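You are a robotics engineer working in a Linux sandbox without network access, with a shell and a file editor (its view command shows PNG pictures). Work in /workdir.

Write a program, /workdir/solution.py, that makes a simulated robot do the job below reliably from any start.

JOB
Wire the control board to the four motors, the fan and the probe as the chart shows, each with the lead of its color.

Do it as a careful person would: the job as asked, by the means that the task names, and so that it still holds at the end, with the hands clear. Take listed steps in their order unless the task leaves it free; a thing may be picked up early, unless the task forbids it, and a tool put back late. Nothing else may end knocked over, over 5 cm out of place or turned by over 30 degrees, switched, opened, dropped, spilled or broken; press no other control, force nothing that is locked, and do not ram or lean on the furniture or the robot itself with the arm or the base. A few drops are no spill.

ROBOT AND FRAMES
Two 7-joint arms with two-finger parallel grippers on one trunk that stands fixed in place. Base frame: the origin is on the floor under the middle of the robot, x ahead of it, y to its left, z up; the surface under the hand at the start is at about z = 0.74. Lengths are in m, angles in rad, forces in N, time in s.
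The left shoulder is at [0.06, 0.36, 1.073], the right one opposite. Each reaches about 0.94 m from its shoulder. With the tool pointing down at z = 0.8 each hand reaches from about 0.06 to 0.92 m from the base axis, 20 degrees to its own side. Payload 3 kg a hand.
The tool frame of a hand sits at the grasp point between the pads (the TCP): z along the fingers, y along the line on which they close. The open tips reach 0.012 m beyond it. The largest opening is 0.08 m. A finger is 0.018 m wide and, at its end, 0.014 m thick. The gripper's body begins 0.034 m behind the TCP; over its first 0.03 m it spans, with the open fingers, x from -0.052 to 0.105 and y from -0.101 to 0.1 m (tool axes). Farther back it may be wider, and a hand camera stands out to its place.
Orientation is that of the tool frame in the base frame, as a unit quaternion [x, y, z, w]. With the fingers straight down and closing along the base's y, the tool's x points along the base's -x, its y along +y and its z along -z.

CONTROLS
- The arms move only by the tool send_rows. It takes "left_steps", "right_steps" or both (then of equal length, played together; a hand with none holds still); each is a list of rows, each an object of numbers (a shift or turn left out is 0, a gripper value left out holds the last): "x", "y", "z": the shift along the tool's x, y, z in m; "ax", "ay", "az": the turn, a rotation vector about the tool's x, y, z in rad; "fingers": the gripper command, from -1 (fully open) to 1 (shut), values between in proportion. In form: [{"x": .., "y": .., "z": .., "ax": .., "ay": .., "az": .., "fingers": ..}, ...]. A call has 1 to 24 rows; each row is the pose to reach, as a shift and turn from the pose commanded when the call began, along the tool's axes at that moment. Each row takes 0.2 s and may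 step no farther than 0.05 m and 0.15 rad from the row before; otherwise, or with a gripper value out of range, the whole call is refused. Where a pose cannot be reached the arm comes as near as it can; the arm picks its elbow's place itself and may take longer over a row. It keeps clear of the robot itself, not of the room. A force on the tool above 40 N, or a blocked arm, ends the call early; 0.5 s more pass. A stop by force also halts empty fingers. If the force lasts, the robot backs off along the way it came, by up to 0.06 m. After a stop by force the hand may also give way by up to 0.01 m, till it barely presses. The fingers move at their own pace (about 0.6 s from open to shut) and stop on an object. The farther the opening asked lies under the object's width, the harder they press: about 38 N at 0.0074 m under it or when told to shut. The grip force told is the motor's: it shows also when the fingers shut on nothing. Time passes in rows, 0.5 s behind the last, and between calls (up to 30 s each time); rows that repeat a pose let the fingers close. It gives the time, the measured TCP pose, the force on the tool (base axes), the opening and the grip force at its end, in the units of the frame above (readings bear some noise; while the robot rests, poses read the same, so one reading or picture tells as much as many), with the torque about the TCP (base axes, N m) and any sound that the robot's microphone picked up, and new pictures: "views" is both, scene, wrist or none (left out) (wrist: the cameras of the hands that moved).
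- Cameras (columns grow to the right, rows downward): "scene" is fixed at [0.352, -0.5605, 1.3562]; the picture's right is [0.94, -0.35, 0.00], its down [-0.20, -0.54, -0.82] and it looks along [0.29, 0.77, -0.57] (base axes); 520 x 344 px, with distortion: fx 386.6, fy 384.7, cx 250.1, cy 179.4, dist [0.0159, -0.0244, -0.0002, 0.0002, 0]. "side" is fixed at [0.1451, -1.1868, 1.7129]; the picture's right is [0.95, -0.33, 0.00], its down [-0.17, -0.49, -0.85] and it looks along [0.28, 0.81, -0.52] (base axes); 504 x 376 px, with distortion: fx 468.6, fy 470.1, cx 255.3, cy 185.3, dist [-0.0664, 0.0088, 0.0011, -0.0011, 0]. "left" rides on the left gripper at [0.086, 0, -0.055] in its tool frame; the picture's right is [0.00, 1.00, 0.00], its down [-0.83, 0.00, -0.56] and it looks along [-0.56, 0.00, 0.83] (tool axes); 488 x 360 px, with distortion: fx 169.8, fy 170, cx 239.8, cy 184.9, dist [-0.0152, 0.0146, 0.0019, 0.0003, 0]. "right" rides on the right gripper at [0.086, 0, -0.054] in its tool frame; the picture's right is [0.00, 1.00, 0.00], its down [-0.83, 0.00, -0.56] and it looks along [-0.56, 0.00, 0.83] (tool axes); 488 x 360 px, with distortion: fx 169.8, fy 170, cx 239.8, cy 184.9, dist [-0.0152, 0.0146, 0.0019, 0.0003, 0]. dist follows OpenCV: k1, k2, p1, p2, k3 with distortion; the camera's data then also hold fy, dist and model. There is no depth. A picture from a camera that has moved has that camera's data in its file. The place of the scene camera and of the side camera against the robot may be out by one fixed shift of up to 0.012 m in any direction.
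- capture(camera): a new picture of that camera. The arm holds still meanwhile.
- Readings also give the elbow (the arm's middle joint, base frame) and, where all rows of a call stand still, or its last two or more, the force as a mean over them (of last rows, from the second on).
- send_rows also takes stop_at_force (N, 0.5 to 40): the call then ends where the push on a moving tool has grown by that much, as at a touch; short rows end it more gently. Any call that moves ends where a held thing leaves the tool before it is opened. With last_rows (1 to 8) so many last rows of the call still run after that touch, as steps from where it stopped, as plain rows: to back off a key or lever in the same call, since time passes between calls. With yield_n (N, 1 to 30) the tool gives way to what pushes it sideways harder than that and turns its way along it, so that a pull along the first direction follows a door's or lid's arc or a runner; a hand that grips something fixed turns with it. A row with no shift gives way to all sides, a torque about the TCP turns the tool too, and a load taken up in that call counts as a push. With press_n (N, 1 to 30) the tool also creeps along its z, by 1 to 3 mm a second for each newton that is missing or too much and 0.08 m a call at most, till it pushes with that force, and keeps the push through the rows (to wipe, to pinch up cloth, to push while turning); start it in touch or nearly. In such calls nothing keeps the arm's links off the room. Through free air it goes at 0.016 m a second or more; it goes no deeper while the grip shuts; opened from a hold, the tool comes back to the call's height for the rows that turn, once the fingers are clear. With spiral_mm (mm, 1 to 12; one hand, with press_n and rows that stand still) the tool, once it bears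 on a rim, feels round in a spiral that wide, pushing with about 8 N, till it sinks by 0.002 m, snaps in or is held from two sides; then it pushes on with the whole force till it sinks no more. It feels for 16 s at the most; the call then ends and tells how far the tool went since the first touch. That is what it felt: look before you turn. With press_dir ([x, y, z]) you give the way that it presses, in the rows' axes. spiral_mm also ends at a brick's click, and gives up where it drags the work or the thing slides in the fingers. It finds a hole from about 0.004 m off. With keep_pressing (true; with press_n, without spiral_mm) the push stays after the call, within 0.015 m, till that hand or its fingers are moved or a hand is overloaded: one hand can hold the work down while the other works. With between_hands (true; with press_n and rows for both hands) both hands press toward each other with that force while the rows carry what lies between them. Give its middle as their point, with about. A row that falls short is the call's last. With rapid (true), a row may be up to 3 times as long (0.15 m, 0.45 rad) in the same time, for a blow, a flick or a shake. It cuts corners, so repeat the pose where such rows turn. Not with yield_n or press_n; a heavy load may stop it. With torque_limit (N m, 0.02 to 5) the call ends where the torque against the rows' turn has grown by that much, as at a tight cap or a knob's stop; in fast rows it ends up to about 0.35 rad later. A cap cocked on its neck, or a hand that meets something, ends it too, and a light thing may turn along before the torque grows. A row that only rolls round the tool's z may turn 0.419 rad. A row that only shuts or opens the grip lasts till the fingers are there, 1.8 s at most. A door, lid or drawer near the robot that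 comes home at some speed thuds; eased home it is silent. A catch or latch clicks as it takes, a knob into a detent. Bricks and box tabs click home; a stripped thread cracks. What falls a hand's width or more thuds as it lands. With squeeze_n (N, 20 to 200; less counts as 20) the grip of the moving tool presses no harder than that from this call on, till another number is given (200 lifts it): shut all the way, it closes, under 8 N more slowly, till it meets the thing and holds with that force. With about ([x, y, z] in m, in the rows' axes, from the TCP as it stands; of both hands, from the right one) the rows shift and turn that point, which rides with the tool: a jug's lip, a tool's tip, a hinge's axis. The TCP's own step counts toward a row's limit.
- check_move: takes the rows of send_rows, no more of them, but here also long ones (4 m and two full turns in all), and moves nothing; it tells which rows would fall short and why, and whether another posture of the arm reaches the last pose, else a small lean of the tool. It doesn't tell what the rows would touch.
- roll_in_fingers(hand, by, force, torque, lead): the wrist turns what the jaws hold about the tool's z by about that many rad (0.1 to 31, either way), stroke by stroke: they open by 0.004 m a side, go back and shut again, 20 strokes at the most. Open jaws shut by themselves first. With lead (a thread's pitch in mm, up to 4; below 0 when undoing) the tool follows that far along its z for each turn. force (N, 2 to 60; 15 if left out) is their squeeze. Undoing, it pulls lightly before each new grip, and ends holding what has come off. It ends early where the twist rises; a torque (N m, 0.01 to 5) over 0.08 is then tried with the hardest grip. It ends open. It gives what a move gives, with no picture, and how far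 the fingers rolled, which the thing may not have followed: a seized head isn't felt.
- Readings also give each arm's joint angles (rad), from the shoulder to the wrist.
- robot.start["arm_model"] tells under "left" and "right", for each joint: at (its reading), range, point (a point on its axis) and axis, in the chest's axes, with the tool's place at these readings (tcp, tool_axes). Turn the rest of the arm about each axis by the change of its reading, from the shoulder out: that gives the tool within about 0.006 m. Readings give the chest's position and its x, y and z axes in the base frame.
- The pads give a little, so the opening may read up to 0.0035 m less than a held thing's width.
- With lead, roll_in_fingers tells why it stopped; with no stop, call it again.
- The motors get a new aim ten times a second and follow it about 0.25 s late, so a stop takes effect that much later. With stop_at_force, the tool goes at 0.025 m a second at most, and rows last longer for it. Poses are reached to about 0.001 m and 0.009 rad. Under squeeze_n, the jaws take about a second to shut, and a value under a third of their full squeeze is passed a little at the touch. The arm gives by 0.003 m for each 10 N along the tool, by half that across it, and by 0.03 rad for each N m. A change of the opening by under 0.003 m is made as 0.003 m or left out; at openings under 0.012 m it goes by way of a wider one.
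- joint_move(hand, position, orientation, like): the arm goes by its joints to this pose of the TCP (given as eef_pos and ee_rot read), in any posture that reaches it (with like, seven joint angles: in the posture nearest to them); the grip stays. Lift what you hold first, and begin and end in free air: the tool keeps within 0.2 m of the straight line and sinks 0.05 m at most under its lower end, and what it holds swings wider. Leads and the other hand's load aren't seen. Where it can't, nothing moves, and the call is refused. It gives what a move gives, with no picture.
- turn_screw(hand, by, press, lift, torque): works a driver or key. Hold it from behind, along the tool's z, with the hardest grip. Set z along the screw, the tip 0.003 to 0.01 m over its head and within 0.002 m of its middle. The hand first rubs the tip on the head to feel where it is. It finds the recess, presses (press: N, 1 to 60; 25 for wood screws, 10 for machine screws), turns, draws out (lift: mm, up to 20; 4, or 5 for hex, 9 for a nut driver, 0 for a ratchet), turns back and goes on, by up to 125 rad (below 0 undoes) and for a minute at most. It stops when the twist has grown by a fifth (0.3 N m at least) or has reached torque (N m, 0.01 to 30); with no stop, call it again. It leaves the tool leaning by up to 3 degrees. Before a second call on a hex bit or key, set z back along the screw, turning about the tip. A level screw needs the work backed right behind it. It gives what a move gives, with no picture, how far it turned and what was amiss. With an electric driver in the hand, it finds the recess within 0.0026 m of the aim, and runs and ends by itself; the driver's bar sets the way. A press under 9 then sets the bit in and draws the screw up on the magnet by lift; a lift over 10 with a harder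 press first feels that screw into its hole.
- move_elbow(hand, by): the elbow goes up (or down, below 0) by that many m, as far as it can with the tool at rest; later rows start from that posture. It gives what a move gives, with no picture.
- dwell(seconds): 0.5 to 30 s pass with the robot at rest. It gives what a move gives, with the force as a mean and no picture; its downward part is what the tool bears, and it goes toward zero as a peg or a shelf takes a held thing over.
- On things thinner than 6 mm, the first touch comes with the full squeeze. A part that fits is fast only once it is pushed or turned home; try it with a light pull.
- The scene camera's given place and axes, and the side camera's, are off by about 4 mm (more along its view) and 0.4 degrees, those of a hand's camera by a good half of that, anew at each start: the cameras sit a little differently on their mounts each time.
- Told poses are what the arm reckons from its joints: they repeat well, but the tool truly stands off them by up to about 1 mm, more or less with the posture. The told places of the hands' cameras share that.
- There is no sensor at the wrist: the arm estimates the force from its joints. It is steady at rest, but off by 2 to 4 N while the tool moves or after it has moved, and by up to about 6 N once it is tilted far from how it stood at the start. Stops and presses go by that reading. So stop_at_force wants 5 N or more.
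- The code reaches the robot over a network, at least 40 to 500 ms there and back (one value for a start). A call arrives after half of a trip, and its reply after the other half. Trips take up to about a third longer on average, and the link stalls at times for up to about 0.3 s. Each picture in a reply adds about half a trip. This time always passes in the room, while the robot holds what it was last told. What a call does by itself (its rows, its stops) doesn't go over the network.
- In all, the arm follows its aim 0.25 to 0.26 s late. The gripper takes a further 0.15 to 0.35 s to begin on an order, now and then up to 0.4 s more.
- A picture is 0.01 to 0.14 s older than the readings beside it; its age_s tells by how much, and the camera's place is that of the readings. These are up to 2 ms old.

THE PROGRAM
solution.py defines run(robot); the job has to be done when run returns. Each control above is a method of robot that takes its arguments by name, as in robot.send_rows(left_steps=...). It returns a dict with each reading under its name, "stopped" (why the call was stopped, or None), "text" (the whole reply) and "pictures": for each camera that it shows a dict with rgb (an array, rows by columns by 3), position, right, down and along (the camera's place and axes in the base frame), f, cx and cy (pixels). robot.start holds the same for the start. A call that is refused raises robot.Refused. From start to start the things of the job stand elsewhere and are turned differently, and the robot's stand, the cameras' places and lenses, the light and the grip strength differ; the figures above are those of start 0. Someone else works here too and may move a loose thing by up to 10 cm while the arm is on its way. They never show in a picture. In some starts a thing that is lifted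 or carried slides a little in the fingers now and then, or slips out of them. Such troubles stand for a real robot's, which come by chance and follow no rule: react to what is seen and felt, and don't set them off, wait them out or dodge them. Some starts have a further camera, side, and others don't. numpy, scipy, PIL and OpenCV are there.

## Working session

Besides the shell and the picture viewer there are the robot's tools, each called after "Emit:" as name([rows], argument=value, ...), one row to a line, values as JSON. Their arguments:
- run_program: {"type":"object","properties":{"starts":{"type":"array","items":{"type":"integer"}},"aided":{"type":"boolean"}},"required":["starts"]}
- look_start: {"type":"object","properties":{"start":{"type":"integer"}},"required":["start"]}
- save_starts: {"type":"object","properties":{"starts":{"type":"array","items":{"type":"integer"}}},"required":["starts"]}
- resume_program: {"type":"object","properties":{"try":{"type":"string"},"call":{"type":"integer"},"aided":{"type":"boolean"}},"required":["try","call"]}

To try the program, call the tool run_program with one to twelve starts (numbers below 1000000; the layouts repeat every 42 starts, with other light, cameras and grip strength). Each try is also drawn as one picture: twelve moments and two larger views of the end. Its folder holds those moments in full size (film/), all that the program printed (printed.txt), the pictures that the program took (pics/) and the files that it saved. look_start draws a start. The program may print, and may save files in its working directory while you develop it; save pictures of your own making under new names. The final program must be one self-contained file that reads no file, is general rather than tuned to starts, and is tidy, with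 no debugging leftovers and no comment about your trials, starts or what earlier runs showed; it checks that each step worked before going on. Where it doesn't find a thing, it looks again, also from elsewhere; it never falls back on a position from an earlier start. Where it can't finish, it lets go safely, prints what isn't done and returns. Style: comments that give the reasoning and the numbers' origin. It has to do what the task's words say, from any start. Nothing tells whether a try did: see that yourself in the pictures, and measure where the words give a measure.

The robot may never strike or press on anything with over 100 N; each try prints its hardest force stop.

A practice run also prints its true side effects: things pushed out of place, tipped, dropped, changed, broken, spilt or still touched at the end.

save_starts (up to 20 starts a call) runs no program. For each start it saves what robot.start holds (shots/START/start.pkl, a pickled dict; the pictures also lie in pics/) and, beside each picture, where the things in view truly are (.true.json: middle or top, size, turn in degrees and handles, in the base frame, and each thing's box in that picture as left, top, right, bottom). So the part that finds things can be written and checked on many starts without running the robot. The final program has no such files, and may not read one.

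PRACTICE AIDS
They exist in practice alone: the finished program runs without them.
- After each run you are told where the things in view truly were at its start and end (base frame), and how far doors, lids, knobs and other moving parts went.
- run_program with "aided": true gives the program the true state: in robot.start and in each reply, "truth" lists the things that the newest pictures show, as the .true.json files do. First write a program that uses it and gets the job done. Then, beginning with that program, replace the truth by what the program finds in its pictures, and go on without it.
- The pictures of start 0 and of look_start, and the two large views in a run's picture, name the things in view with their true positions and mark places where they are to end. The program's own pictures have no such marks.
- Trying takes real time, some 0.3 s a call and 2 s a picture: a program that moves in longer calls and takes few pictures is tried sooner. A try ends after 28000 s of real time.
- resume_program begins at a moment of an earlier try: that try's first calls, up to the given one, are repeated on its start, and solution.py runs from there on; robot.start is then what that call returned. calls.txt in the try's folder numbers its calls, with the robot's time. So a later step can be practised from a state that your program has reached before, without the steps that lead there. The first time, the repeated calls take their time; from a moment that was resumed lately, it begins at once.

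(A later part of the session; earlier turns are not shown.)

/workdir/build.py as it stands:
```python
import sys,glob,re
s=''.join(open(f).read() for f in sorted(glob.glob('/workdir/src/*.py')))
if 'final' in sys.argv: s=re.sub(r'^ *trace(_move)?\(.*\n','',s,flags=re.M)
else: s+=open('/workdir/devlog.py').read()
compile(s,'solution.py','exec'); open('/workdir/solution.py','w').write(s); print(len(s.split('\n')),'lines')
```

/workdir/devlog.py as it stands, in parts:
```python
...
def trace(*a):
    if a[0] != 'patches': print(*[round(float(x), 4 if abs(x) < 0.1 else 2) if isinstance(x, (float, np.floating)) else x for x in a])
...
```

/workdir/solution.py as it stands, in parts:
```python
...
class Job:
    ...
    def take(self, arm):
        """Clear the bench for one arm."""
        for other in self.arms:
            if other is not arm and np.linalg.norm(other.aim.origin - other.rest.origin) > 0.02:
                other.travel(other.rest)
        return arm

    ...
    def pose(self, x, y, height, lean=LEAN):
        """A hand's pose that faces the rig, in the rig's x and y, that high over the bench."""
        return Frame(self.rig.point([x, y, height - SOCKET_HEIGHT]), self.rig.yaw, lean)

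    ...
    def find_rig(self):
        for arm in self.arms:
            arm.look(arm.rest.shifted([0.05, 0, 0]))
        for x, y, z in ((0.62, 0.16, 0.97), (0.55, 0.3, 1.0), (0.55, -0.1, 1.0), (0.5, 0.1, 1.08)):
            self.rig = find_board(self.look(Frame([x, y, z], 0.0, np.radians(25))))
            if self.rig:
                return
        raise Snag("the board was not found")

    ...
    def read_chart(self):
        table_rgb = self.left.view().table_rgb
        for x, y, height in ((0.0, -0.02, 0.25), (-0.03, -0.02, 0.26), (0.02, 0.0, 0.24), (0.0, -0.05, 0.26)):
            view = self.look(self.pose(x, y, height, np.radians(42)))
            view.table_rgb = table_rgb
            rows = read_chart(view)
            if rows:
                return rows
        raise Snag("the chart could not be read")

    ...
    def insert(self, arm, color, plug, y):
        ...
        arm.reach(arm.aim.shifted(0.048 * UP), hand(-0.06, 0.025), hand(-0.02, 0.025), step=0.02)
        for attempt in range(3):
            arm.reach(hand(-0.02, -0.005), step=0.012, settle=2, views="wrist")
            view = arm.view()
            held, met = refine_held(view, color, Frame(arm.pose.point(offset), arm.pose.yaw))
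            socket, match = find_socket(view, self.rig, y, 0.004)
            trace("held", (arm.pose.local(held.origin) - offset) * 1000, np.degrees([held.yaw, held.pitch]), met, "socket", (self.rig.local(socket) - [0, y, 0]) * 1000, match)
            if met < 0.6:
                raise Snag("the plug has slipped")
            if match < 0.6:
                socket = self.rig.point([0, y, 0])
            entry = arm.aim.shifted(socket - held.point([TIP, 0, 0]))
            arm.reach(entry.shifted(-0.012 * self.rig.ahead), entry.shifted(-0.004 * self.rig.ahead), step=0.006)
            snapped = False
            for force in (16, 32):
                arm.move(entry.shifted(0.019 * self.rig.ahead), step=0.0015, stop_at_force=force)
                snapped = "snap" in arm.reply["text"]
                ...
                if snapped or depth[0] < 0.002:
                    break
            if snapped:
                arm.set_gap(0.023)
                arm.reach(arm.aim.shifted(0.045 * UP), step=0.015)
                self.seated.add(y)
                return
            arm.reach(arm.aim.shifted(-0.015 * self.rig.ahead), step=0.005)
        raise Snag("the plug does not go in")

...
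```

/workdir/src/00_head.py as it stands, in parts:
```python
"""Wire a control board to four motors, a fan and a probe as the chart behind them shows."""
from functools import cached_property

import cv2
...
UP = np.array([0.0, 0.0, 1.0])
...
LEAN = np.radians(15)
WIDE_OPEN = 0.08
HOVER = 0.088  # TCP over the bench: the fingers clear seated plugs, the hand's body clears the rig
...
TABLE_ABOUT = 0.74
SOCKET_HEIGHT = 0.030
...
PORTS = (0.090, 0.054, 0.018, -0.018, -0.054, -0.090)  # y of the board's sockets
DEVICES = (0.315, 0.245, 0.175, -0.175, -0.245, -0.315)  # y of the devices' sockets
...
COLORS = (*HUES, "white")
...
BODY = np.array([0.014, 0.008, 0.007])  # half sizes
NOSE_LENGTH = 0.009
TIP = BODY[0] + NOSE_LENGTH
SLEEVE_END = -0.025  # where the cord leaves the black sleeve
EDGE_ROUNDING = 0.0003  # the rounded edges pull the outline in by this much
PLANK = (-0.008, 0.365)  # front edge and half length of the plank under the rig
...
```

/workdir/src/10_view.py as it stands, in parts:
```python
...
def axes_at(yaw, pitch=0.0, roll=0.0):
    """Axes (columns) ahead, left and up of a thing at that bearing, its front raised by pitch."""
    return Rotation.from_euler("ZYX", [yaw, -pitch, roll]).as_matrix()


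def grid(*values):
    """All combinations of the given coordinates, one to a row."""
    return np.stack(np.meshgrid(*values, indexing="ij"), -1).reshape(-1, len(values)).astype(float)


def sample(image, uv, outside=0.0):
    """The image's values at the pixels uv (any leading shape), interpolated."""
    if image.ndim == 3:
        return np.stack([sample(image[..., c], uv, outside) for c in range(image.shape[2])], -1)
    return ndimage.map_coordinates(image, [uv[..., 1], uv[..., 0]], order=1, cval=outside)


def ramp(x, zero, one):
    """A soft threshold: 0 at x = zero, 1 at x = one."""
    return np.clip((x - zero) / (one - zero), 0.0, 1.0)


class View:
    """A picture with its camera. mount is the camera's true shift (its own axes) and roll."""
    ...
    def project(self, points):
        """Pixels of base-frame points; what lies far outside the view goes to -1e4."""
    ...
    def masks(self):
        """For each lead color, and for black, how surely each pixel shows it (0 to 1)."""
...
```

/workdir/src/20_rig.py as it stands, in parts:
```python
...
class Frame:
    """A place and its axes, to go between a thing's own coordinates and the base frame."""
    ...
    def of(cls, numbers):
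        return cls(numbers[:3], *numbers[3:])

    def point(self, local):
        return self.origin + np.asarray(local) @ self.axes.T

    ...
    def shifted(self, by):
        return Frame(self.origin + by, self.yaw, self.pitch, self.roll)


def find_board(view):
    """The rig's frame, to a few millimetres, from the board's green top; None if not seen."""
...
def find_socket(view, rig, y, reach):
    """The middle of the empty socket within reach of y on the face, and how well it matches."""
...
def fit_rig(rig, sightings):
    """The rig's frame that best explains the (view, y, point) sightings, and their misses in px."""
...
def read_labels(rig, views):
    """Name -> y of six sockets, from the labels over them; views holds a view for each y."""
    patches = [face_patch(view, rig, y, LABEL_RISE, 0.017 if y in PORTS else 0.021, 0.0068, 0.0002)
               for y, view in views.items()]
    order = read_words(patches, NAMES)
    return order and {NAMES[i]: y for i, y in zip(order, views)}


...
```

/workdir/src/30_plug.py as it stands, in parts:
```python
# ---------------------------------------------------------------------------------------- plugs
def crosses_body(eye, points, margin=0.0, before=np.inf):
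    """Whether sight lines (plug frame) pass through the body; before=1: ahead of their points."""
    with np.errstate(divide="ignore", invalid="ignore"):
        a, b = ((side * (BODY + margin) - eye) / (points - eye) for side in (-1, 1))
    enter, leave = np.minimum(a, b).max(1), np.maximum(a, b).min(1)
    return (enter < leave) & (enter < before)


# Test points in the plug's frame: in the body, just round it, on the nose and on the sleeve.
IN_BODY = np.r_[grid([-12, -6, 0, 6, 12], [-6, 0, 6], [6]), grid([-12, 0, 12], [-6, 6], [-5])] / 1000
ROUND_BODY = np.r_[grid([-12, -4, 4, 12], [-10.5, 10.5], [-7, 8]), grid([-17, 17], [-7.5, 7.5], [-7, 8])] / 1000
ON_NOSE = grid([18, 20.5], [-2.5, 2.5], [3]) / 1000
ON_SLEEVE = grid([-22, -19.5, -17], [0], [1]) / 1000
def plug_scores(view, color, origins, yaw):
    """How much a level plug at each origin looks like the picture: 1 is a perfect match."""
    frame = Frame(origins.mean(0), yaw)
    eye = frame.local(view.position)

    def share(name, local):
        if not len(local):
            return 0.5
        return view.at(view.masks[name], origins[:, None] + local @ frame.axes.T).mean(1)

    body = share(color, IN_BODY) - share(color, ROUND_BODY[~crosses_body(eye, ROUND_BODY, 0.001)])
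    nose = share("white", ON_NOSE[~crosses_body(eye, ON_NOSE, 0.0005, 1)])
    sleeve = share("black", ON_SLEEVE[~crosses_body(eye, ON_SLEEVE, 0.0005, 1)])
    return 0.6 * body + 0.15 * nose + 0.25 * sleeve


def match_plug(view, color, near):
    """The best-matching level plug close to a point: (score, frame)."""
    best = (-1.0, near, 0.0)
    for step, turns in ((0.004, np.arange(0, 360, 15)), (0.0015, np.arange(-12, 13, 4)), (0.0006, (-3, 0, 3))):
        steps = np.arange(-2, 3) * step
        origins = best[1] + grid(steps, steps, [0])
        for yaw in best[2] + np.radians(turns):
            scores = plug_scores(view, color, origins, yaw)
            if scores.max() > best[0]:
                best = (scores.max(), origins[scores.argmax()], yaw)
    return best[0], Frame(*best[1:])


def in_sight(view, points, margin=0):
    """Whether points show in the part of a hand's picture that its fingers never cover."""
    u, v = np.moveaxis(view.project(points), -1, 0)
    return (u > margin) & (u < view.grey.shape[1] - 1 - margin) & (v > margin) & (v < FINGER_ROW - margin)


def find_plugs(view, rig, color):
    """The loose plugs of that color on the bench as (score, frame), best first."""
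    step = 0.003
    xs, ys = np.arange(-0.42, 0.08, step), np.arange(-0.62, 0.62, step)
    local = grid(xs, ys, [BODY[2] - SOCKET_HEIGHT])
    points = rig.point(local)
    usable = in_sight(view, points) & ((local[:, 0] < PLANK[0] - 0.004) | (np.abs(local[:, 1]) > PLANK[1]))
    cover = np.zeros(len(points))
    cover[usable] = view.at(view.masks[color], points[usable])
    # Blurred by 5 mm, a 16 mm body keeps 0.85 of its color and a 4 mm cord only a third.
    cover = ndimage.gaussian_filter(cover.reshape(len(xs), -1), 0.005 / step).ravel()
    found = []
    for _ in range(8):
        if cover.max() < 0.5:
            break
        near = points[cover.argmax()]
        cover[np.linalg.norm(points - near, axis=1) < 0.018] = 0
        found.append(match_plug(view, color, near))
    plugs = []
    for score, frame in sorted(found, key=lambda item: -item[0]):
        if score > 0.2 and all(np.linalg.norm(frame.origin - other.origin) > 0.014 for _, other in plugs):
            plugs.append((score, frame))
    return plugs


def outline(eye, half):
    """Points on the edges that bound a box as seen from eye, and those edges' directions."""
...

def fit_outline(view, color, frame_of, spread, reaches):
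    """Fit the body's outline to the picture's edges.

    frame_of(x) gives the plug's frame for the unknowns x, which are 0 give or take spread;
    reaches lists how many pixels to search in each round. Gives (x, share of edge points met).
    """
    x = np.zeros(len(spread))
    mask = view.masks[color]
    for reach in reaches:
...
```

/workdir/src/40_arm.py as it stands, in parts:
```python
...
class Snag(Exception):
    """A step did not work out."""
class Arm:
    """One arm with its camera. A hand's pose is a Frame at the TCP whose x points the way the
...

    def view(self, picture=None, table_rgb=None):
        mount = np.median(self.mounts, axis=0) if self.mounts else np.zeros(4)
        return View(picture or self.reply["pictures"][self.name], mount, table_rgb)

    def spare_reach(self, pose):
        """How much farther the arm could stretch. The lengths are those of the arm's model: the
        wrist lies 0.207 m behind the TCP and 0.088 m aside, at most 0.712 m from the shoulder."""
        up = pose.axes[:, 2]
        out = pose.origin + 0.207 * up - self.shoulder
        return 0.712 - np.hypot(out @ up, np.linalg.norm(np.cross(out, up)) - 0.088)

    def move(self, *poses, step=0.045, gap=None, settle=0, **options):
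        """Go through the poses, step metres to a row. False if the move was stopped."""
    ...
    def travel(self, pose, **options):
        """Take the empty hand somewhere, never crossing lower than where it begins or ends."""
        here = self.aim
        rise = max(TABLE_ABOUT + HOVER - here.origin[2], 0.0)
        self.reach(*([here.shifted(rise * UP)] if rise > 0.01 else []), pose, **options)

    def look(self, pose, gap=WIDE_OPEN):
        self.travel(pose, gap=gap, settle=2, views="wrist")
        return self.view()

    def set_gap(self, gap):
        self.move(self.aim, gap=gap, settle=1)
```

View /workdir/tmp/m.png

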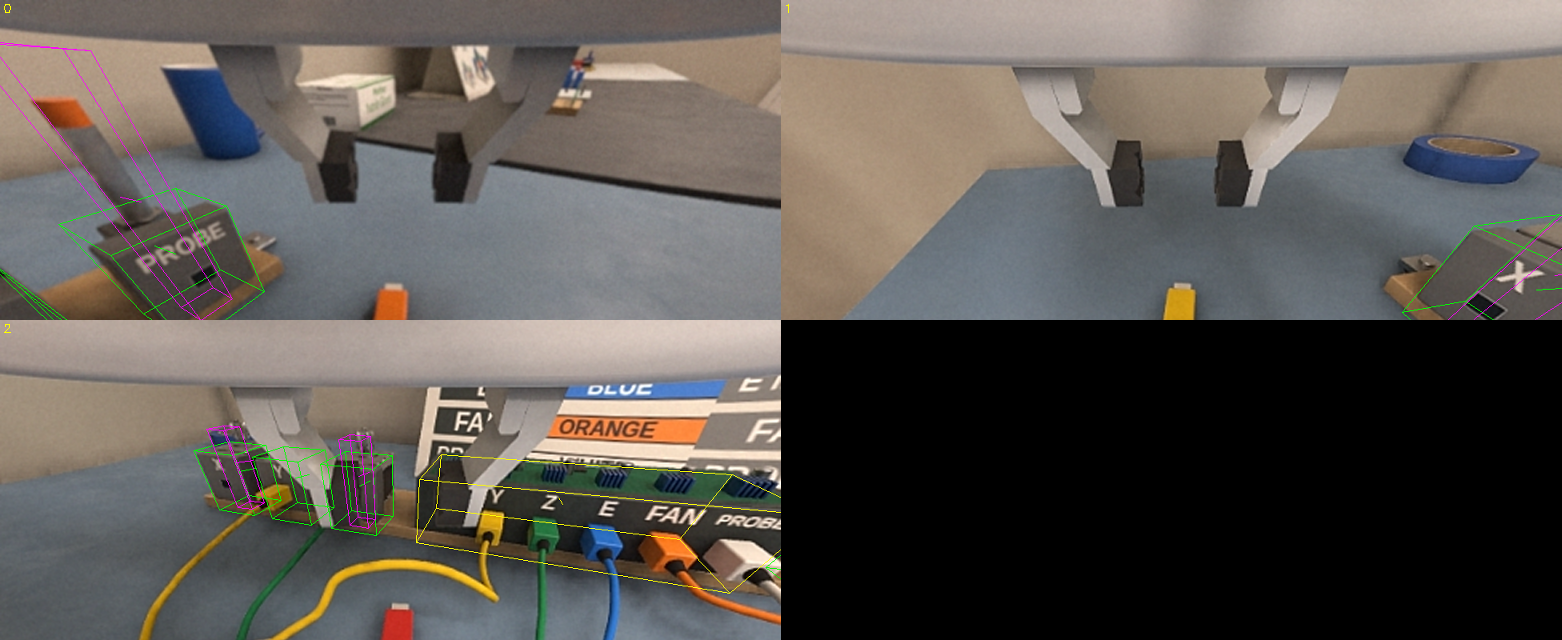

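```bash
cd /workdir; python - <<'E'
s=open('src/30_plug.py').read()
a=s.index('def match_plug'); b=s.index('def in_sight')
s=s[:a]+'''def match_plug(views, color, near):
    """The level plug close to a point that matches the views best: (score, frame)."""
    best = (-1.0, near, 0.0)
    rises = [0.0, 0.004, 0.008, 0.013, 0.018] if len(views) > 1 else [0.0]  # it may lie on other leads
    for step, turns in ((0.004, np.arange(0, 360, 15)), (0.0015, np.arange(-12, 13, 4)), (0.0006, (-3, 0, 3))):
        steps = np.arange(-2, 3) * step
        sight = views[0].position - best[1]
        origins = best[1] + grid(steps, steps, rises) @ [[1, 0, 0], [0, 1, 0], sight / sight[2]]
        for yaw in best[2] + np.radians(turns):
            scores = np.mean([plug_scores(view, color, origins, yaw) for view in views], axis=0)
            if scores.max() > best[0]:
                best = (scores.max(), origins[scores.argmax()], yaw)
        rises = [0.0]
    return best[0], Frame(*best[1:])


'''+s[b:]
s=s.replace("found.append(match_plug(view, color, near))","found.append(match_plug([view], color, near))")
a=s.index('def fit_outline')
s=s[:a]+'''def find_edges(view, color, plug, reach):
    """The body's outline within reach pixels of where it should be.

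    Gives points on it (plug frame), the edge's pixel and normal for each, and which were seen.
    """
    eye = plug.local(view.position)
    local, directions = outline(eye, BODY - EDGE_ROUNDING)
    if color == "white":  # its light grey nose does not stand out from it
        on_nose = crosses_box(eye, local, [BODY[0], -0.006, -0.004], [TIP, 0.006, 0.003])
        local, directions = local[~on_nose], directions[~on_nose]
    uv = view.project(plug.point(local))
    normals = (view.project(plug.point(local + 0.001 * directions)) - uv)[:, ::-1] * [1, -1]
    normals /= np.linalg.norm(normals, axis=1, keepdims=True) + 1e-9
    normals *= np.sign(((uv - view.project(plug.origin)) * normals).sum(1))[:, None]
    steps = np.arange(-reach, reach + 0.01, 0.125)

    def profile(image, offset):
        return sample(image, uv[:, None] + (steps[:, None] + offset) * normals[:, None])

    # An edge is a jump in the picture with the plug's color inside it and not outside.
    mask = view.masks[color]
    jump = np.linalg.norm(profile(view.balanced, 0.75) - profile(view.balanced, -0.75), axis=2)
    leaves = profile(mask, -2.0) * (1 - np.minimum(profile(mask, 2.0), profile(mask, 3.5)))
    strength = ndimage.gaussian_filter1d(jump, 4, axis=1) * ramp(leaves, 0.1, 0.5)
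    return local, uv + steps[strength.argmax(1), None] * normals, normals, strength.max(1) > 0.08


def fit_outline(views, color, plug, spread, reaches):
    """Fit the body's outline to the pictures' edges: (frame, share of the outline that is met).

    The plug is where it is said to be, give or take spread (along, across, up, yaw, pitch, roll);
    reaches lists how many pixels to search in each round.
    """
    def frame_of(x):
        return Frame.of(plug.numbers + np.r_[axes_at(plug.yaw) @ x[:3], x[3:]])

    def misses(x):
        frame = frame_of(x)
        return np.concatenate([((view.project(frame.point(local)) - pixels) * normals).sum(1)[seen]
                               for view, (local, pixels, normals, seen) in zip(views, edges)])

    x = np.zeros(6)
    for reach in reaches:
        edges = [find_edges(view, color, frame_of(x), reach) for view in views]
        x = least_squares(lambda x: np.r_[misses(x) / 0.7, x / spread], x, loss="soft_l1", x_scale=spread).x
    return frame_of(x), np.sum(np.abs(misses(x)) < 1.2) / sum(len(edge[0]) for edge in edges)


def refine_lying(views, color, plug):
    """A loose plug, which may lie askew on other leads."""
    return fit_outline(views, color, plug, [0.002, 0.002, 0.002, 0.1, 0.08, 0.08], (5, 3.5, 2))


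def refine_held(view, color, plug):
    """A plug between the pads, which leave it free only to slide and tip."""
    return fit_outline([view], color, plug, [0.001, 0.0006, 0.002, 0.02, 0.05, 0.005], (7, 4, 2))


def filled(views, points, color, plug):
    """Which points lie in some lead, the given plug and the start of its cord aside.

    That is so where all the views that see a point show the same lead color there.
    """
    seen = np.array([in_sight(view, points) for view in views])
    hull = [SLEEVE_END - 0.02, -0.0105, -0.009], [TIP + 0.002, 0.0105, 0.009]
    on_plug = np.mean([crosses_box(plug.local(view.position), plug.local(points), *hull) for view in views], 0)
    taken = np.zeros(len(points), bool)
    for name in COLORS:
        # Widening by a pixel makes up for what the views disagree by.
        shows = np.array([view.at(cv2.dilate(view.masks[name], None), points) > 0.5 for view in views])
        mistakable = name in (color, "white")  # every nose looks white
        taken |= (shows | ~seen).all(0) & ~(mistakable & (on_plug > 0.5))
    return taken & (seen.sum(0) > 1)


def cord_course(one, other):
    """About where the cord between two plugs runs: a cubic curve of the cord's length."""
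    t = np.linspace(0, 1, 40)[:, None]
    a, b = (plug.point([SLEEVE_END, 0, 0]) for plug in (one, other))
    for pull in np.arange(0.3, 0.0, -0.01):
        curve = ((1 - t) ** 3 * a + 3 * (1 - t) ** 2 * t * (a - pull * one.ahead)
                 + 3 * (1 - t) * t ** 2 * (b - pull * other.ahead) + t ** 3 * b)
        if np.linalg.norm(np.diff(curve, axis=0), axis=1).sum() < CORD_LENGTH:
            break
    return curve
'''
a=s.index('def crosses_body'); b=s.index('# Test points')
s=s[:a]+'''def crosses_box(eye, points, low, high, before=np.inf):
    """Whether the sight lines to points pass through a box; with before=1, ahead of the points."""
    with np.errstate(divide="ignore", invalid="ignore"):
        a, b = ((corner - eye) / (points - eye) for corner in (low, high))
    enter, leave = np.minimum(a, b).max(1), np.maximum(a, b).min(1)
    return (enter < leave) & (enter < before)


'''+s[b:]
s=s.replace('''    body = share(color, IN_BODY) - share(color, ROUND_BODY[~crosses_body(eye, ROUND_BODY, 0.001)])
    nose = share("white", ON_NOSE[~crosses_body(eye, ON_NOSE, 0.0005, 1)])
    sleeve = share("black", ON_SLEEVE[~crosses_body(eye, ON_SLEEVE, 0.0005, 1)])
''','''    def clear(local, margin, before=np.inf):
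        return local[~crosses_box(eye, local, -BODY - margin, BODY + margin, before)]

    body = share(color, IN_BODY) - share(color, clear(ROUND_BODY, 0.001))
    nose = share("white", clear(ON_NOSE, 0.0005, 1))
    sleeve = share("black", clear(ON_SLEEVE, 0.0005, 1))
''')
open('src/30_plug.py','w').write(s)
s=open('src/00_head.py').read()
s=s.replace('''EDGE_ROUNDING =''','''CORD_LENGTH = 0.42
GRIP = np.array([-0.0035, 0.0, 0.011])  # the TCP; the fingertips end over cords that lie on the bench
AROUND_PLUG = 0.028  # finger opening: 6 mm to spare on each side
EDGE_ROUNDING =''').replace("from functools import cached_property\n","from collections import Counter, namedtuple\nfrom functools import cached_property\n")
open('src/00_head.py','w').write(s)
s=open('src/40_arm.py').read()
s=s.replace('''    def view(self, picture=None, table_rgb=None):
        mount = np.median(self.mounts, axis=0) if self.mounts else np.zeros(4)
        return View(picture or self.reply["pictures"][self.name], mount, table_rgb)
''','''    def view(self):
        """The picture that came with the last move."""
        mount = np.median(self.mounts, axis=0) if self.mounts else np.zeros(4)
        return View(self.reply["pictures"][self.name], mount)
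''').replace('''    def look(self, pose, gap=WIDE_OPEN):
''','''    def look(self, pose, gap=WIDE_OPEN):
        """A picture from that pose, or from as near to it as the arm reaches."""
        while self.spare_reach(pose) < 0:
            pose = pose.shifted(0.01 * (self.shoulder - pose.origin) * [1, 1, 0])
''')
open('src/40_arm.py','w').write(s)
E
cat > src/50_job.py <<'E'


# -------------------------------------------------------------------------------------- the job
Sighting = namedtuple("Sighting", "color plug score covered")


def grip_pose(plug, along=0.0, turn=0.0, roll=0.0):
    """The hand's pose for gripping a plug. Past 22 degrees of lean the camera meets the bench."""
    forward = np.sign(np.cos(turn))
    lean = np.clip(LEAN + forward * plug.pitch, np.radians(5), np.radians(22))
    return Frame(plug.origin + (GRIP[0] + along) * plug.ahead + (GRIP[2] + 0.008 * abs(roll)) * UP,
                 plug.yaw + turn, lean, roll)


def hand_points(gap):
    """Points on the fingers and on the underside of the hand's body, in the hand's frame."""
    fingers = [grid([-0.01, 0, 0.01], side * (gap / 2 + np.linspace(0, thick, 3)), [z])
               for side in (-1, 1) for thick, z in ((0.014, -0.012), (0.014, 0.002), (0.026, 0.02))]
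    return np.vstack([grid([-0.03, 0, 0.035], np.linspace(-0.1, 0.1, 21), [0.034]), *fingers])


class Job:
    def __init__(self, robot):
        self.arms = Arm(robot, "left", 1), Arm(robot, "right", -1)
        self.busy = self.arms[0]
        self.rig = None
        self.wanted = {}  # a socket's y -> the color of its lead
        self.seated = set()
        self.failures = Counter()  # by socket
        self.loose = []  # the loose plugs, as last seen
        self.overview = None

    def take(self, arm):
        """Clear the bench for one arm."""
        for other in self.arms:
            if other is not arm and np.linalg.norm(other.aim.origin - other.rest.origin) > 0.02:
                other.travel(other.rest)
        self.busy = arm
        return arm

    def arm_for(self, *poses):
        """The arm that reaches all the poses, or None; the busy one, unless it has to stretch."""
        spare = {arm: min(arm.spare_reach(pose) for pose in poses) for arm in self.arms}
        return max((arm for arm in self.arms if spare[arm] > 0), default=None,
                   key=lambda arm: (min(spare[arm], 0.025), arm is self.busy))

    def pose(self, x, y, height, lean=LEAN):
        """A hand's pose that faces the rig, in the rig's x and y, that high over the bench."""
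        return Frame(self.rig.point([x, y, height - SOCKET_HEIGHT]), self.rig.yaw, lean)

    def look(self, pose):
        arm = self.arm_for(pose) or max(self.arms, key=lambda arm: arm.spare_reach(pose))
        return self.take(arm).look(pose)

    def find_rig(self):
        for arm in self.arms:
            arm.look(arm.rest)
        for x, y, z in ((0.62, 0.16, 0.97), (0.55, 0.3, 1.0), (0.55, -0.1, 1.0), (0.5, 0.1, 1.08)):
            self.overview = self.look(Frame([x, y, z], 0.0, np.radians(25)))
            self.rig = find_board(self.overview)
            if self.rig:
                return
        raise Snag("the board was not found")

    def face_views(self, back=0.02, height=0.085):
        views = {}
        for group in (DEVICES[:3], PORTS, DEVICES[3:]):
            view = self.look(self.pose(-back, np.mean(group), height))
            views.update({y: view for y in group})
        return views

    def read_sockets(self):
        views = self.face_views()
        for ys, reach in ((PORTS[2:4], 0.012), (PORTS, 0.008), (PORTS + DEVICES, 0.006)):
            found = [(views[y], y, *find_socket(views[y], self.rig, y, reach)) for y in ys]
            self.rig, misses = fit_rig(self.rig, [f[:3] for f in found if f[3] > 0.4])
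        trace("rig", self.rig.origin * 1000, self.rig.yaw, misses.max())
        return [read_labels(self.rig, {y: views[y] for y in ys}) for ys in (PORTS, DEVICES)]

    def read_chart(self):
        for x, y, height in ((0.0, -0.02, 0.25), (-0.03, -0.02, 0.26), (0.02, 0.0, 0.24), (0.0, -0.05, 0.26)):
            view = self.look(self.pose(x, y, height, np.radians(42)))
            view.table_rgb = self.overview.table_rgb
            rows = read_chart(view)
            if rows:
                return rows
        raise Snag("the chart could not be read")

    def open_sockets(self, color):
        return sorted(y for y, c in self.wanted.items() if c == color and y not in self.seated)

    def plug_at(self, y, depth=NOSE_LENGTH, rise=0.0):
        """A plug whose tip is that deep in a socket."""
        return Frame(self.rig.point([depth - TIP, y, rise]), self.rig.yaw)

    def scan(self, x, y, height=0.19):
        view = self.overview = self.look(self.pose(x, y, height))
        loose = []
        for color in COLORS:
            if not self.open_sockets(color):
                continue
            others = np.max([view.masks[name] for name in COLORS if name != color], axis=0)
            top = grid(np.arange(-0.028, 0.01, 0.002), [-0.007, 0, 0.007], [0.009])
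            found = [Sighting(color, plug, score, view.at(others, plug.point(top)).sum() > 2)
                     for score, plug in find_plugs(view, self.rig, color) if score > 0.4]
            found += [old for old in self.loose if old.color == color and not in_sight(view, old.plug.origin, 40)
                      and all(np.linalg.norm(old.plug.origin - new.plug.origin) > 0.03 for new in found)]
            loose += sorted(found, key=lambda seen: -min(seen.score, 0.65))[:len(self.open_sockets(color))]
        self.loose = loose
        trace("scan", [(s.color, *np.r_[self.rig.local(s.plug.origin)[:2] * 1000, np.degrees(s.plug.yaw), s.score * 100, s.covered].round().astype(int).tolist()) for s in loose])

    def all_found(self):
        return sum(seen.score > 0.62 for seen in self.loose) == len(self.wanted) - len(self.seated)

    def search(self, x):
        for y in sorted((-0.32, 0.0, 0.32), key=lambda y: abs(y - self.rig.local(self.busy.aim.origin)[1])):
            if not self.all_found():
                self.scan(x, y)

    def options(self):
        """What could be plugged in next: (cost, sighting, socket)."""
        for seen in self.loose:
            sockets = self.open_sockets(seen.color)
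            partners = [other.plug for other in self.loose if other.color == seen.color and other is not seen]
            for y in sockets:
                other_y = next(k for k, color in self.wanted.items() if color == seen.color and k != y)
                cost = 0.6 * self.failures[y] + seen.covered + 3 * (seen.score < 0.62)
                if partners:
                    side = np.sign(y - other_y)
                    left = np.cross(UP, seen.plug.ahead + partners[0].ahead)
                    cost += 3 * (side * (seen.plug.origin - partners[0].origin) @ left < 0)
                    cost += 2 * (side * (y - self.rig.local(partners[0].origin)[1]) < 0.035)
                elif len(sockets) == 2:
                    cost += 2
                course = cord_course(self.plug_at(y), partners[0] if partners else self.plug_at(other_y))
                for other in self.loose:
                    if other.color != seen.color:
                        cost += ramp(np.linalg.norm((course - other.plug.origin)[:, :2], axis=1).min(), 0.05, 0.015)
                yield cost + 0.5 * np.linalg.norm(seen.plug.origin - self.busy.aim.origin), seen, y

    def choose(self):
        best = min(self.options(), key=lambda option: option[0], default=None)
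        if best:
            x, y, _ = self.rig.local(best[1].plug.origin)
            self.scan(min(x - 0.04, -0.13), y)
        self.search(-0.17)
        if not self.loose:
            self.search(-0.28)
        return min(self.options(), key=lambda option: option[0], default=None)

    def clearance(self, pose, gap=AROUND_PLUG):
        """How far the hand stays over the rig and its seated plugs."""
        x, y, z = self.rig.local(pose.point(hand_points(gap))).T
        boxes = [(PLANK[0], 0.0, PLANK[1], -0.022), (0.0, 0.0, 0.34, 0.028), (0.008, self.probe, 0.008, 0.072)]
        boxes += [(0.012, at, 0.012, 0.048) for at in DEVICES]
        boxes += [(SLEEVE_END - BODY[0], at, BODY[1], BODY[2]) for at in self.seated]
        return min(np.min(z[(x > front - 0.003) & (np.abs(y - at) < half + 0.003)] - top, initial=1.0)
                   for front, at, half, top in boxes)

    def inspect(self, arm, color, plug):
        """Look at a plug from three sides: (the views, its frame)."""
        for _ in range(3):
            yaw = plug.yaw if abs(plug.yaw) < MOST_YAW else plug.yaw + np.pi
            hover = Frame(np.r_[plug.origin[:2], TABLE_ABOUT + HOVER], yaw, LEAN)
            views = [arm.look(hover.shifted(axes_at(yaw) @ [0.025, 0, 0.025]), AROUND_PLUG)]
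            found = [p for score, p in find_plugs(views[0], self.rig, color) if score > 0.35]
            if not found:
                raise Snag("the plug is no longer there")
            old, plug = plug, min(found, key=lambda p: np.linalg.norm(p.origin - plug.origin))
            if np.linalg.norm(plug.origin - old.origin) < 0.025:
                break
        for side in (-1, 1):
            views.append(arm.look(hover.shifted(axes_at(yaw) @ [-0.02, side * 0.055, 0]), AROUND_PLUG))
        score, plug = match_plug(views, color, plug.origin)
        plug, met = refine_lying(views, color, plug)
        trace("lying", color, self.rig.local(plug.origin) * 1000, np.degrees(plug.numbers[3:]), score, met)
        if score < 0.35:
            raise Snag("the plug is not clearly seen")
        return views, plug

    def plan_grip(self, arm, plug):
        """The hand's pose for a plug, and whether that grip is fit for plugging it in."""
        back = 0.0 if abs(plug.yaw) < MOST_YAW else np.pi
        ways = grid([0, -0.012, -0.026], [0, -0.25, 0.25, -0.5, 0.5], [0, -0.17, 0.17, -0.3, 0.3])
        for along, turn, roll in sorted(ways, key=lambda way: np.abs(way) @ [30, 1, 2]):
            pose = grip_pose(plug, along, back + turn, roll)
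            gap = AROUND_PLUG + 0.02 * abs(turn)
            if self.clearance(pose, gap) > 0 and arm.spare_reach(pose) > -0.002:
                trace("grip", along, turn + back, roll)
                return pose, gap, not (along or back or turn or roll)
        raise Snag("there is no room for the hand")

    def plan_landing(self, arm, views, color, plug, grip, tries):
        """Where the fingers come down to slide in under other cords; None if there are none."""
        level = Frame(grip.origin - GRIP[2] * UP, grip.yaw)
        step = 0.003
        heights = np.arange(0.002, 0.036, step)

        def cords_in(xs, half_width, x=0.0, y=0.0):
            local = grid(x + np.arange(*xs, step), y + np.arange(-half_width, half_width + 0.001, step), heights)
            return filled(views, level.point(local), color, plug).sum()

        over, under = cords_in((-0.024, 0.028), 0.009), cords_in((-0.014, 0.011), 0.021)
        trace("cords", over, under)
        if over + under < 4 and tries % 2 == 0:
            return None
        options = []
        for x, y in grid([-0.04, -0.055, -0.07], np.arange(-3, 4) * 0.015):
            way = [grip.shifted(level.axes @ [x, side, 0.005]) for side in (y, 0)]
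            if min(map(self.clearance, way)) > 0 and arm.spare_reach(way[0]) > 0:
                crowd = cords_in((-0.015, 0.012), 0.018, x, y) + 0.5 * cords_in((0.012, 0.03), 0.012, x, y)
                options.append((crowd + 200 * np.hypot(x, y), x, y, way))
        if not options:
            return None
        options.sort(key=lambda option: option[0])
        trace("landing", [np.array(o[:3]) * [1, 1000, 1000] for o in options[:3]])
        return options[tries // 2 % len(options)][3]

    def lower(self, arm, pose, gap):
        arm.travel(Frame(np.r_[pose.origin[:2], TABLE_ABOUT + HOVER], *pose.numbers[3:]), gap=gap)
        arm.reach(pose, step=0.005, stop_at_force=10)

    def pick(self, arm, color, plug, tries):
        """Grip a plug and free it: (its frame, whether the grip is fit for plugging it in)."""
        views, plug = self.inspect(arm, color, plug)
        grip, gap, fit = self.plan_grip(arm, plug)
        way = self.plan_landing(arm, views, color, plug, grip, tries)
        if way:
            self.lower(arm, way[0], 0.0)
            arm.reach(way[1], step=0.005, stop_at_force=12)
            arm.set_gap(gap)
            arm.reach(way[1].shifted(-0.005 * UP), grip, step=0.005, stop_at_force=12)
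        else:
            self.lower(arm, grip, gap)
        arm.set_gap(0.0)
        trace("gap", arm.gap)
        if arm.gap < 0.0015:
            raise Snag("the fingers shut on nothing")
        fit = fit and 0.0143 < arm.gap < 0.0162
        hold = Hold(arm.aim.local(plug.origin) * [1, 0, 1], plug.yaw - grip.yaw if not fit else 0.0, plug.pitch - grip.pitch if fit else -LEAN)
        if way:
            arm.reach(*way[::-1], step=0.01)
        return hold, fit

    def push(self, arm, entry):
        """Push the held plug into the socket; the hand is at entry when the tip is at its mouth."""
        for force in (16, 30, 30):
            if arm.move(entry.shifted(0.02 * self.rig.ahead), step=0.0015, stop_at_force=force):
                snapped = "snap" in arm.reply["text"]
                arm.move(arm.pose)
            else:
                snapped = "snap" in arm.reply["text"]
            depth = (arm.pose.origin - entry.origin) @ self.rig.axes
            trace("push", force, snapped, depth * 1000)
            if snapped or depth[0] < 0.002:
                break
        return snapped

    def insert(self, arm, color, hold, y):
        lift = arm.aim.shifted((self.rig.origin[2] + 0.036 - arm.aim.origin[2]) * UP)
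        arm.reach(lift, *(hold.hand(self.plug_at(y, depth, 0.025)) for depth in (-0.06, -0.02)), step=0.02)
        for _ in range(2):
            arm.reach(hold.hand(self.plug_at(y, -0.02, -0.0065)), step=0.012, settle=2, views="wrist")
            view = arm.view()
            held, met = refine_held(view, color, hold.plug(arm.pose))
            socket, match = find_socket(view, self.rig, y, 0.004)
            trace("held", (held.origin - hold.plug(arm.pose).origin) * 1000, np.degrees([held.yaw, held.pitch]), met, "socket", (self.rig.local(socket) - [0, y, 0]) * 1000, match)
            if met < 0.55 or np.abs(held.local(arm.pose.origin) - GRIP).max() > 0.005:
                raise Snag("the plug has slipped")
            if match < 0.55:
                if self.failures[y] < 2:
                    raise Snag("the socket is hidden")
                socket = self.rig.point([0, y, 0])
            hold = Hold(arm.pose.local(held.origin), 0.0, held.pitch - arm.pose.pitch)
            for pitch in np.radians([0, 2, -2, 4, -4, 6, -6]):
                entry = hold.hand(Frame(socket - axes_at(self.rig.yaw, pitch) @ [TIP, 0, 0], self.rig.yaw, pitch))
                if entry.pitch < np.radians(27) and entry.pitch > np.radians(8) and arm.spare_reach(entry.shifted(0.016 * self.rig.ahead)) > 0:
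                    break
            else:
                raise Snag("the plug is tipped")
            entry = entry.shifted(arm.aim.origin - arm.pose.origin)
            arm.reach(entry.shifted(-0.012 * self.rig.ahead), entry.shifted(-0.004 * self.rig.ahead), step=0.006)
            if self.push(arm, entry):
                self.seated.add(y)
                arm.set_gap(0.023)
                arm.reach(arm.aim.shifted(0.045 * UP), step=0.015)
                return
            arm.reach(entry.shifted(-0.01 * self.rig.ahead), step=0.004)
        raise Snag("the plug does not go in")

    def put_down(self, arm, color, hold, y):
        """Lay the held plug on a bare spot from which some arm can take it to its socket."""
        view = self.overview
        leads = np.max([view.masks[name] for name in COLORS], axis=0)
        patch = grid(np.arange(-0.04, 0.04, 0.003), np.arange(-0.027, 0.028, 0.003), [0])
        yaw = np.clip(-hold.turn, -MOST_YAW, MOST_YAW) + hold.turn
        options = []
        for x, side in grid(np.arange(-0.22, -0.09, 0.02), np.arange(-0.24, 0.25, 0.015)):
            plug = Frame(self.rig.point([x, y + side, BODY[2] - SOCKET_HEIGHT]), self.rig.yaw + yaw)
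            pose = hold.hand(plug)
            pose = Frame(np.r_[pose.origin[:2], plug.origin[2] + GRIP[2] + 0.001], pose.yaw, LEAN)
            if arm.spare_reach(pose) > 0 and self.clearance(pose) > 0:
                points = plug.point(patch)
                crowd = np.where(in_sight(view, points), view.at(leads, points), 0.1).mean()
                onward = self.arm_for(grip_pose(plug).shifted([0.02, 0, 0]), grip_pose(self.plug_at(y, 0.017)))
                options.append((3 * crowd + np.hypot(x + 0.13, side) + (onward is None), pose))
        pose = min(options, key=lambda option: option[0])[1]
        trace("put", self.rig.local(pose.origin) * 1000, np.degrees(pose.yaw))
        top = self.rig.origin[2] + 0.036
        arm.reach(*(p.shifted((top - p.origin[2]) * UP) for p in (arm.aim, pose)), step=0.02)
        arm.move(pose, step=0.005, stop_at_force=8)
        arm.set_gap(max(AROUND_PLUG, arm.gap + 0.01))

    def connect(self, seen, y):
        grip = grip_pose(seen.plug)
        arm = self.arm_for(grip, grip_pose(self.plug_at(y, 0.017)))
        direct = arm is not None
        arm = self.take(arm or max(self.arms, key=lambda arm: arm.spare_reach(grip)))
        trace("CONNECT", seen.color, y, arm.name, direct)
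        self.loose = [other for other in self.loose if other is not seen]
        hold, fit = self.pick(arm, seen.color, seen.plug, self.failures[y])
        try:
            if not (fit and direct):
                raise Snag("the plug has to be taken anew")
            self.insert(arm, seen.color, hold, y)
        except Snag:
            if y not in self.seated and arm.gap > 0.0015:
                self.put_down(arm, seen.color, hold, y)
            raise

    def run(self):
        self.find_rig()
        rows = self.read_chart()
        ports, devices = self.read_sockets()
        self.probe = devices["PROBE"]
        for port, color, device in rows:
            self.wanted[ports[port]] = self.wanted[devices[device]] = color
        while len(self.seated) < 12 and sum(self.failures.values()) < 12:
            option = self.choose()
            if not option:
                break
            cost, seen, y = option
            trace("cost", cost)
            try:
                self.connect(seen, y)
            except Snag as snag:
                trace("SNAG", seen.color, snag)
                self.failures[y] += 1
                self.busy.set_gap(max(AROUND_PLUG, self.busy.gap))
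        self.face_views()
        self.take(None)
        print("RESULT", len(self.seated), dict(self.failures), self.arms[1].reply["time"])


def run(robot):
    Job(robot).run()
E
cat >> src/40_arm.py <<'E'


class Hold(namedtuple("Hold", "offset turn tilt")):
    """How a plug sits in a hand: its middle in the hand's frame, its yaw and pitch less the hand's."""

    def plug(self, hand):
        return Frame(hand.point(self.offset), hand.yaw + self.turn, hand.pitch + self.tilt)

    def hand(self, plug):
        angles = plug.yaw - self.turn, plug.pitch - self.tilt
        return Frame(plug.origin - axes_at(*angles) @ self.offset, *angles)
E
sed -i 's/^WIDE_OPEN = 0.08/MOST_YAW = np.radians(115)\nWIDE_OPEN = 0.08/' src/00_head.py; python build.py
```

```text
1046 lines
```

Emit:
run_program(starts=[0,7,10,23])

```text
start 0: the program ran to its end; ended at 539 s after 257 calls; force stops 0; side effects: none; picture: runs/009_start0/film.png
truly, at the start (base frame, m): red lead middle [0.51, 0.367, 0.743]; red plug middle [0.639, 0.369, 0.747], turned -76.0 degrees; red plug middle [0.625, 0.427, 0.747], turned -76.0 degrees; yellow lead middle [0.472, 0.539, 0.742]; yellow plug middle [0.594, 0.495, 0.747], turned -96.0 degrees; yellow plug middle [0.6, 0.555, 0.747], turned -96.0 degrees; green lead middle [0.516, 0.151, 0.743]; green plug middle [0.641, 0.186, 0.747], turned -61.0 degrees; green plug middle [0.612, 0.239, 0.747], turned -61.0 degrees; blue lead middle [0.582, 0.196, 0.748]; blue plug middle [0.702, 0.161, 0.747], turned -114.0 degrees; blue plug middle [0.677, 0.106, 0.747], turned -114.0 degrees; orange lead middle [0.544, -0.172, 0.743]; orange plug middle [0.666, -0.129, 0.747], turned -84.0 degrees; orange plug middle [0.672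, -0.189, 0.747], turned -84.0 degrees; white lead middle [0.479, 0.049, 0.744]
truly, at the end (base frame, m): red lead middle [0.631, 0.382, 0.751]; red plug middle [0.749, 0.27, 0.77], turned -90.0 degrees; red plug middle [0.749, 0.495, 0.77], turned -90.0 degrees; yellow lead middle [0.6, 0.302, 0.748]; yellow plug middle [0.749, 0.234, 0.77], turned -90.0 degrees; yellow plug middle [0.621, 0.491, 0.747], turned -6.0 degrees; green lead middle [0.629, 0.255, 0.756]; green plug middle [0.749, 0.198, 0.77], turned -90.0 degrees; green plug middle [0.749, 0.355, 0.77], turned -90.0 degrees; blue lead middle [0.628, 0.103, 0.754]; blue plug middle [0.749, 0.162, 0.77], turned -90.0 degrees; blue plug middle [0.749, 0.005, 0.77], turned -90.0 degrees; orange lead middle [0.628, 0.032, 0.754]; orange plug middle [0.749, 0.126, 0.77], turned -90.0 degrees; orange plug middle [0.749, -0.065, 0.77], turned -90.0 degrees; white lead middle [0.603, 0.052, 0.748]

start 7: the program ran to its end; ended at 604 s after 278 calls; force stops 2, the hardest at 42 N; side effects: none; picture: runs/009_start7/film.png
truly, at the start (base frame, m): red lead middle [0.508, 0.295, 0.741]; red plug middle [0.623, 0.272, 0.747], turned -86.0 degrees; red plug middle [0.645, 0.319, 0.747], turned -86.0 degrees; yellow lead middle [0.578, 0.47, 0.743]; yellow plug middle [0.704, 0.498, 0.747], turned -64.0 degrees; yellow plug middle [0.678, 0.552, 0.747], turned -64.0 degrees; green lead middle [0.587, 0.197, 0.743]; green plug middle [0.717, 0.196, 0.747], turned -80.0 degrees; green plug middle [0.702, 0.255, 0.747], turned -78.0 degrees; blue lead middle [0.591, 0.083, 0.743]; blue plug middle [0.743, 0.106, 0.747], turned -91.0 degrees; blue plug middle [0.687, 0.054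, 0.747], turned -82.0 degrees; orange lead middle [0.615, -0.141, 0.743]; orange plug middle [0.744, -0.135, 0.747], turned -101.0 degrees; orange plug middle [0.733, -0.194, 0.747], turned -101.0 degrees; white lead middle [0.588, -0.012, 0.744]
truly, at the end (base frame, m): red lead middle [0.681, 0.379, 0.753]; red plug middle [0.799, 0.27, 0.77], turned -90.0 degrees; red plug middle [0.799, 0.495, 0.77], turned -90.0 degrees; yellow lead middle [0.677, 0.326, 0.755]; yellow plug middle [0.799, 0.234, 0.77], turned -90.0 degrees; yellow plug middle [0.799, 0.425, 0.77], turned -90.0 degrees; green lead middle [0.676, 0.273, 0.752]; green plug middle [0.799, 0.198, 0.77], turned -90.0 degrees; green plug middle [0.799, 0.355, 0.77], turned -90.0 degrees; blue lead middle [0.671, 0.131, 0.748]; blue plug middle [0.799, 0.162, 0.77], turned -90.0 degrees; blue plug middle [0.792, 0.088, 0.747], turned -107.0 degrees; orange lead middle [0.656, -0.034, 0.749]; orange plug middle [0.757, 0.054, 0.747], turned -72.0 degrees; orange plug middle [0.799, -0.065, 0.77], turned -90.0 degrees; white lead middle [0.664, 0.055, 0.744]

start 10: the program ran to its end; ended at 768 s after 317 calls; force stops 0; side effects: none; picture: runs/009_start10/film.png
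truly, at the start (base frame, m): red lead middle [0.546, 0.407, 0.744]; red plug middle [0.67, 0.37, 0.747], turned -95.0 degrees; red plug middle [0.676, 0.431, 0.747], turned -95.0 degrees; yellow lead middle [0.504, 0.49, 0.744]; yellow plug middle [0.632, 0.507, 0.747], turned -68.0 degrees; yellow plug middle [0.613, 0.564, 0.747], turned -70.0 degrees; green lead middle [0.507, 0.229, 0.744]; green plug middle [0.624, 0.173, 0.747], turned -102.0 degrees; green plug middle [0.637, 0.232, 0.747], turned -103.0 degrees; blue lead middle [0.593, 0.258, 0.743]; blue plug middle [0.719, 0.227, 0.747], turned -117.0 degrees; blue plug middle [0.692, 0.173, 0.747], turned -117.0 degrees; orange lead middle [0.588, -0.211, 0.743]; orange plug middle [0.703, -0.15, 0.747], turned -75.0 degrees; orange plug middle [0.718, -0.208, 0.747], turned -75.0 degrees; white lead middle [0.594, -0.048, 0.743]
truly, at the end (base frame, m): red lead middle [0.633, 0.369, 0.752]; red plug middle [0.749, 0.27, 0.77], turned -90.0 degrees; red plug middle [0.749, 0.495, 0.77], turned -89.0 degrees; yellow lead middle [0.629, 0.34, 0.756]; yellow plug middle [0.749, 0.235, 0.77], turned -91.0 degrees; yellow plug middle [0.749, 0.425, 0.77], turned -90.0 degrees; green lead middle [0.627, 0.277, 0.753]; green plug middle [0.749, 0.198, 0.77], turned -90.0 degrees; green plug middle [0.749, 0.355, 0.77], turned -90.0 degrees; blue lead middle [0.65, 0.093, 0.755]; blue plug middle [0.749, 0.005, 0.77], turned -90.0 degrees; blue plug middle [0.749, 0.162, 0.77], turned -90.0 degrees; orange lead middle [0.628, 0.031, 0.753]; orange plug middle [0.749, 0.126, 0.77], turned -90.0 degrees; orange plug middle [0.749, -0.065, 0.77], turned -90.0 degrees; white lead middle [0.631, -0.021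, 0.753]

start 23: the program ran to its end; ended at 811 s after 297 calls; force stops 1, the hardest at 41 N; side effects: none; picture: runs/009_start23/film.png
truly, at the start (base frame, m): red lead middle [0.528, 0.329, 0.743]; red plug middle [0.656, 0.305, 0.747], turned -87.0 degrees; red plug middle [0.653, 0.365, 0.747], turned -87.0 degrees; yellow lead middle [0.632, 0.546, 0.743]; yellow plug middle [0.759, 0.516, 0.747], turned -90.0 degrees; yellow plug middle [0.759, 0.576, 0.747], turned -90.0 degrees; green lead middle [0.579, 0.127, 0.743]; green plug middle [0.712, 0.133, 0.747], turned -65.0 degrees; green plug middle [0.687, 0.187, 0.747], turned -65.0 degrees; blue lead middle [0.596, 0.02, 0.744]; blue plug middle [0.723, 0.052, 0.747], turned -93.0 degrees; blue plug middle [0.72, -0.008, 0.747], turned -93.0 degrees; orange lead middle [0.505, -0.099, 0.743]; orange plug middle [0.635, -0.092, 0.747], turned -100.0 degrees; orange plug middle [0.624, -0.151, 0.747], turned -100.0 degrees; white lead middle [0.488, 0.032, 0.743]
truly, at the end (base frame, m): red lead middle [0.634, 0.316, 0.753]; red plug middle [0.749, 0.22, 0.769], turned -90.0 degrees; red plug middle [0.749, 0.445, 0.77], turned -90.0 degrees; yellow lead middle [0.642, 0.318, 0.761]; yellow plug middle [0.742, 0.464, 0.747], turned 132.0 degrees; yellow plug middle [0.749, 0.184, 0.77], turned -90.0 degrees; green lead middle [0.625, 0.235, 0.753]; green plug middle [0.749, 0.148, 0.77], turned -90.0 degrees; green plug middle [0.749, 0.305, 0.77], turned -90.0 degrees; blue lead middle [0.614, 0.093, 0.747]; blue plug middle [0.742, 0.093, 0.747], turned -102.0 degrees; blue plug middle [0.732, 0.065, 0.751], turned -107.0 degrees; orange lead middle [0.575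, -0.005, 0.747]; orange plug middle [0.749, 0.076, 0.77], turned -90.0 degrees; orange plug middle [0.605, -0.165, 0.747], turned -141.0 degrees; white lead middle [0.576, -0.003, 0.745]
```

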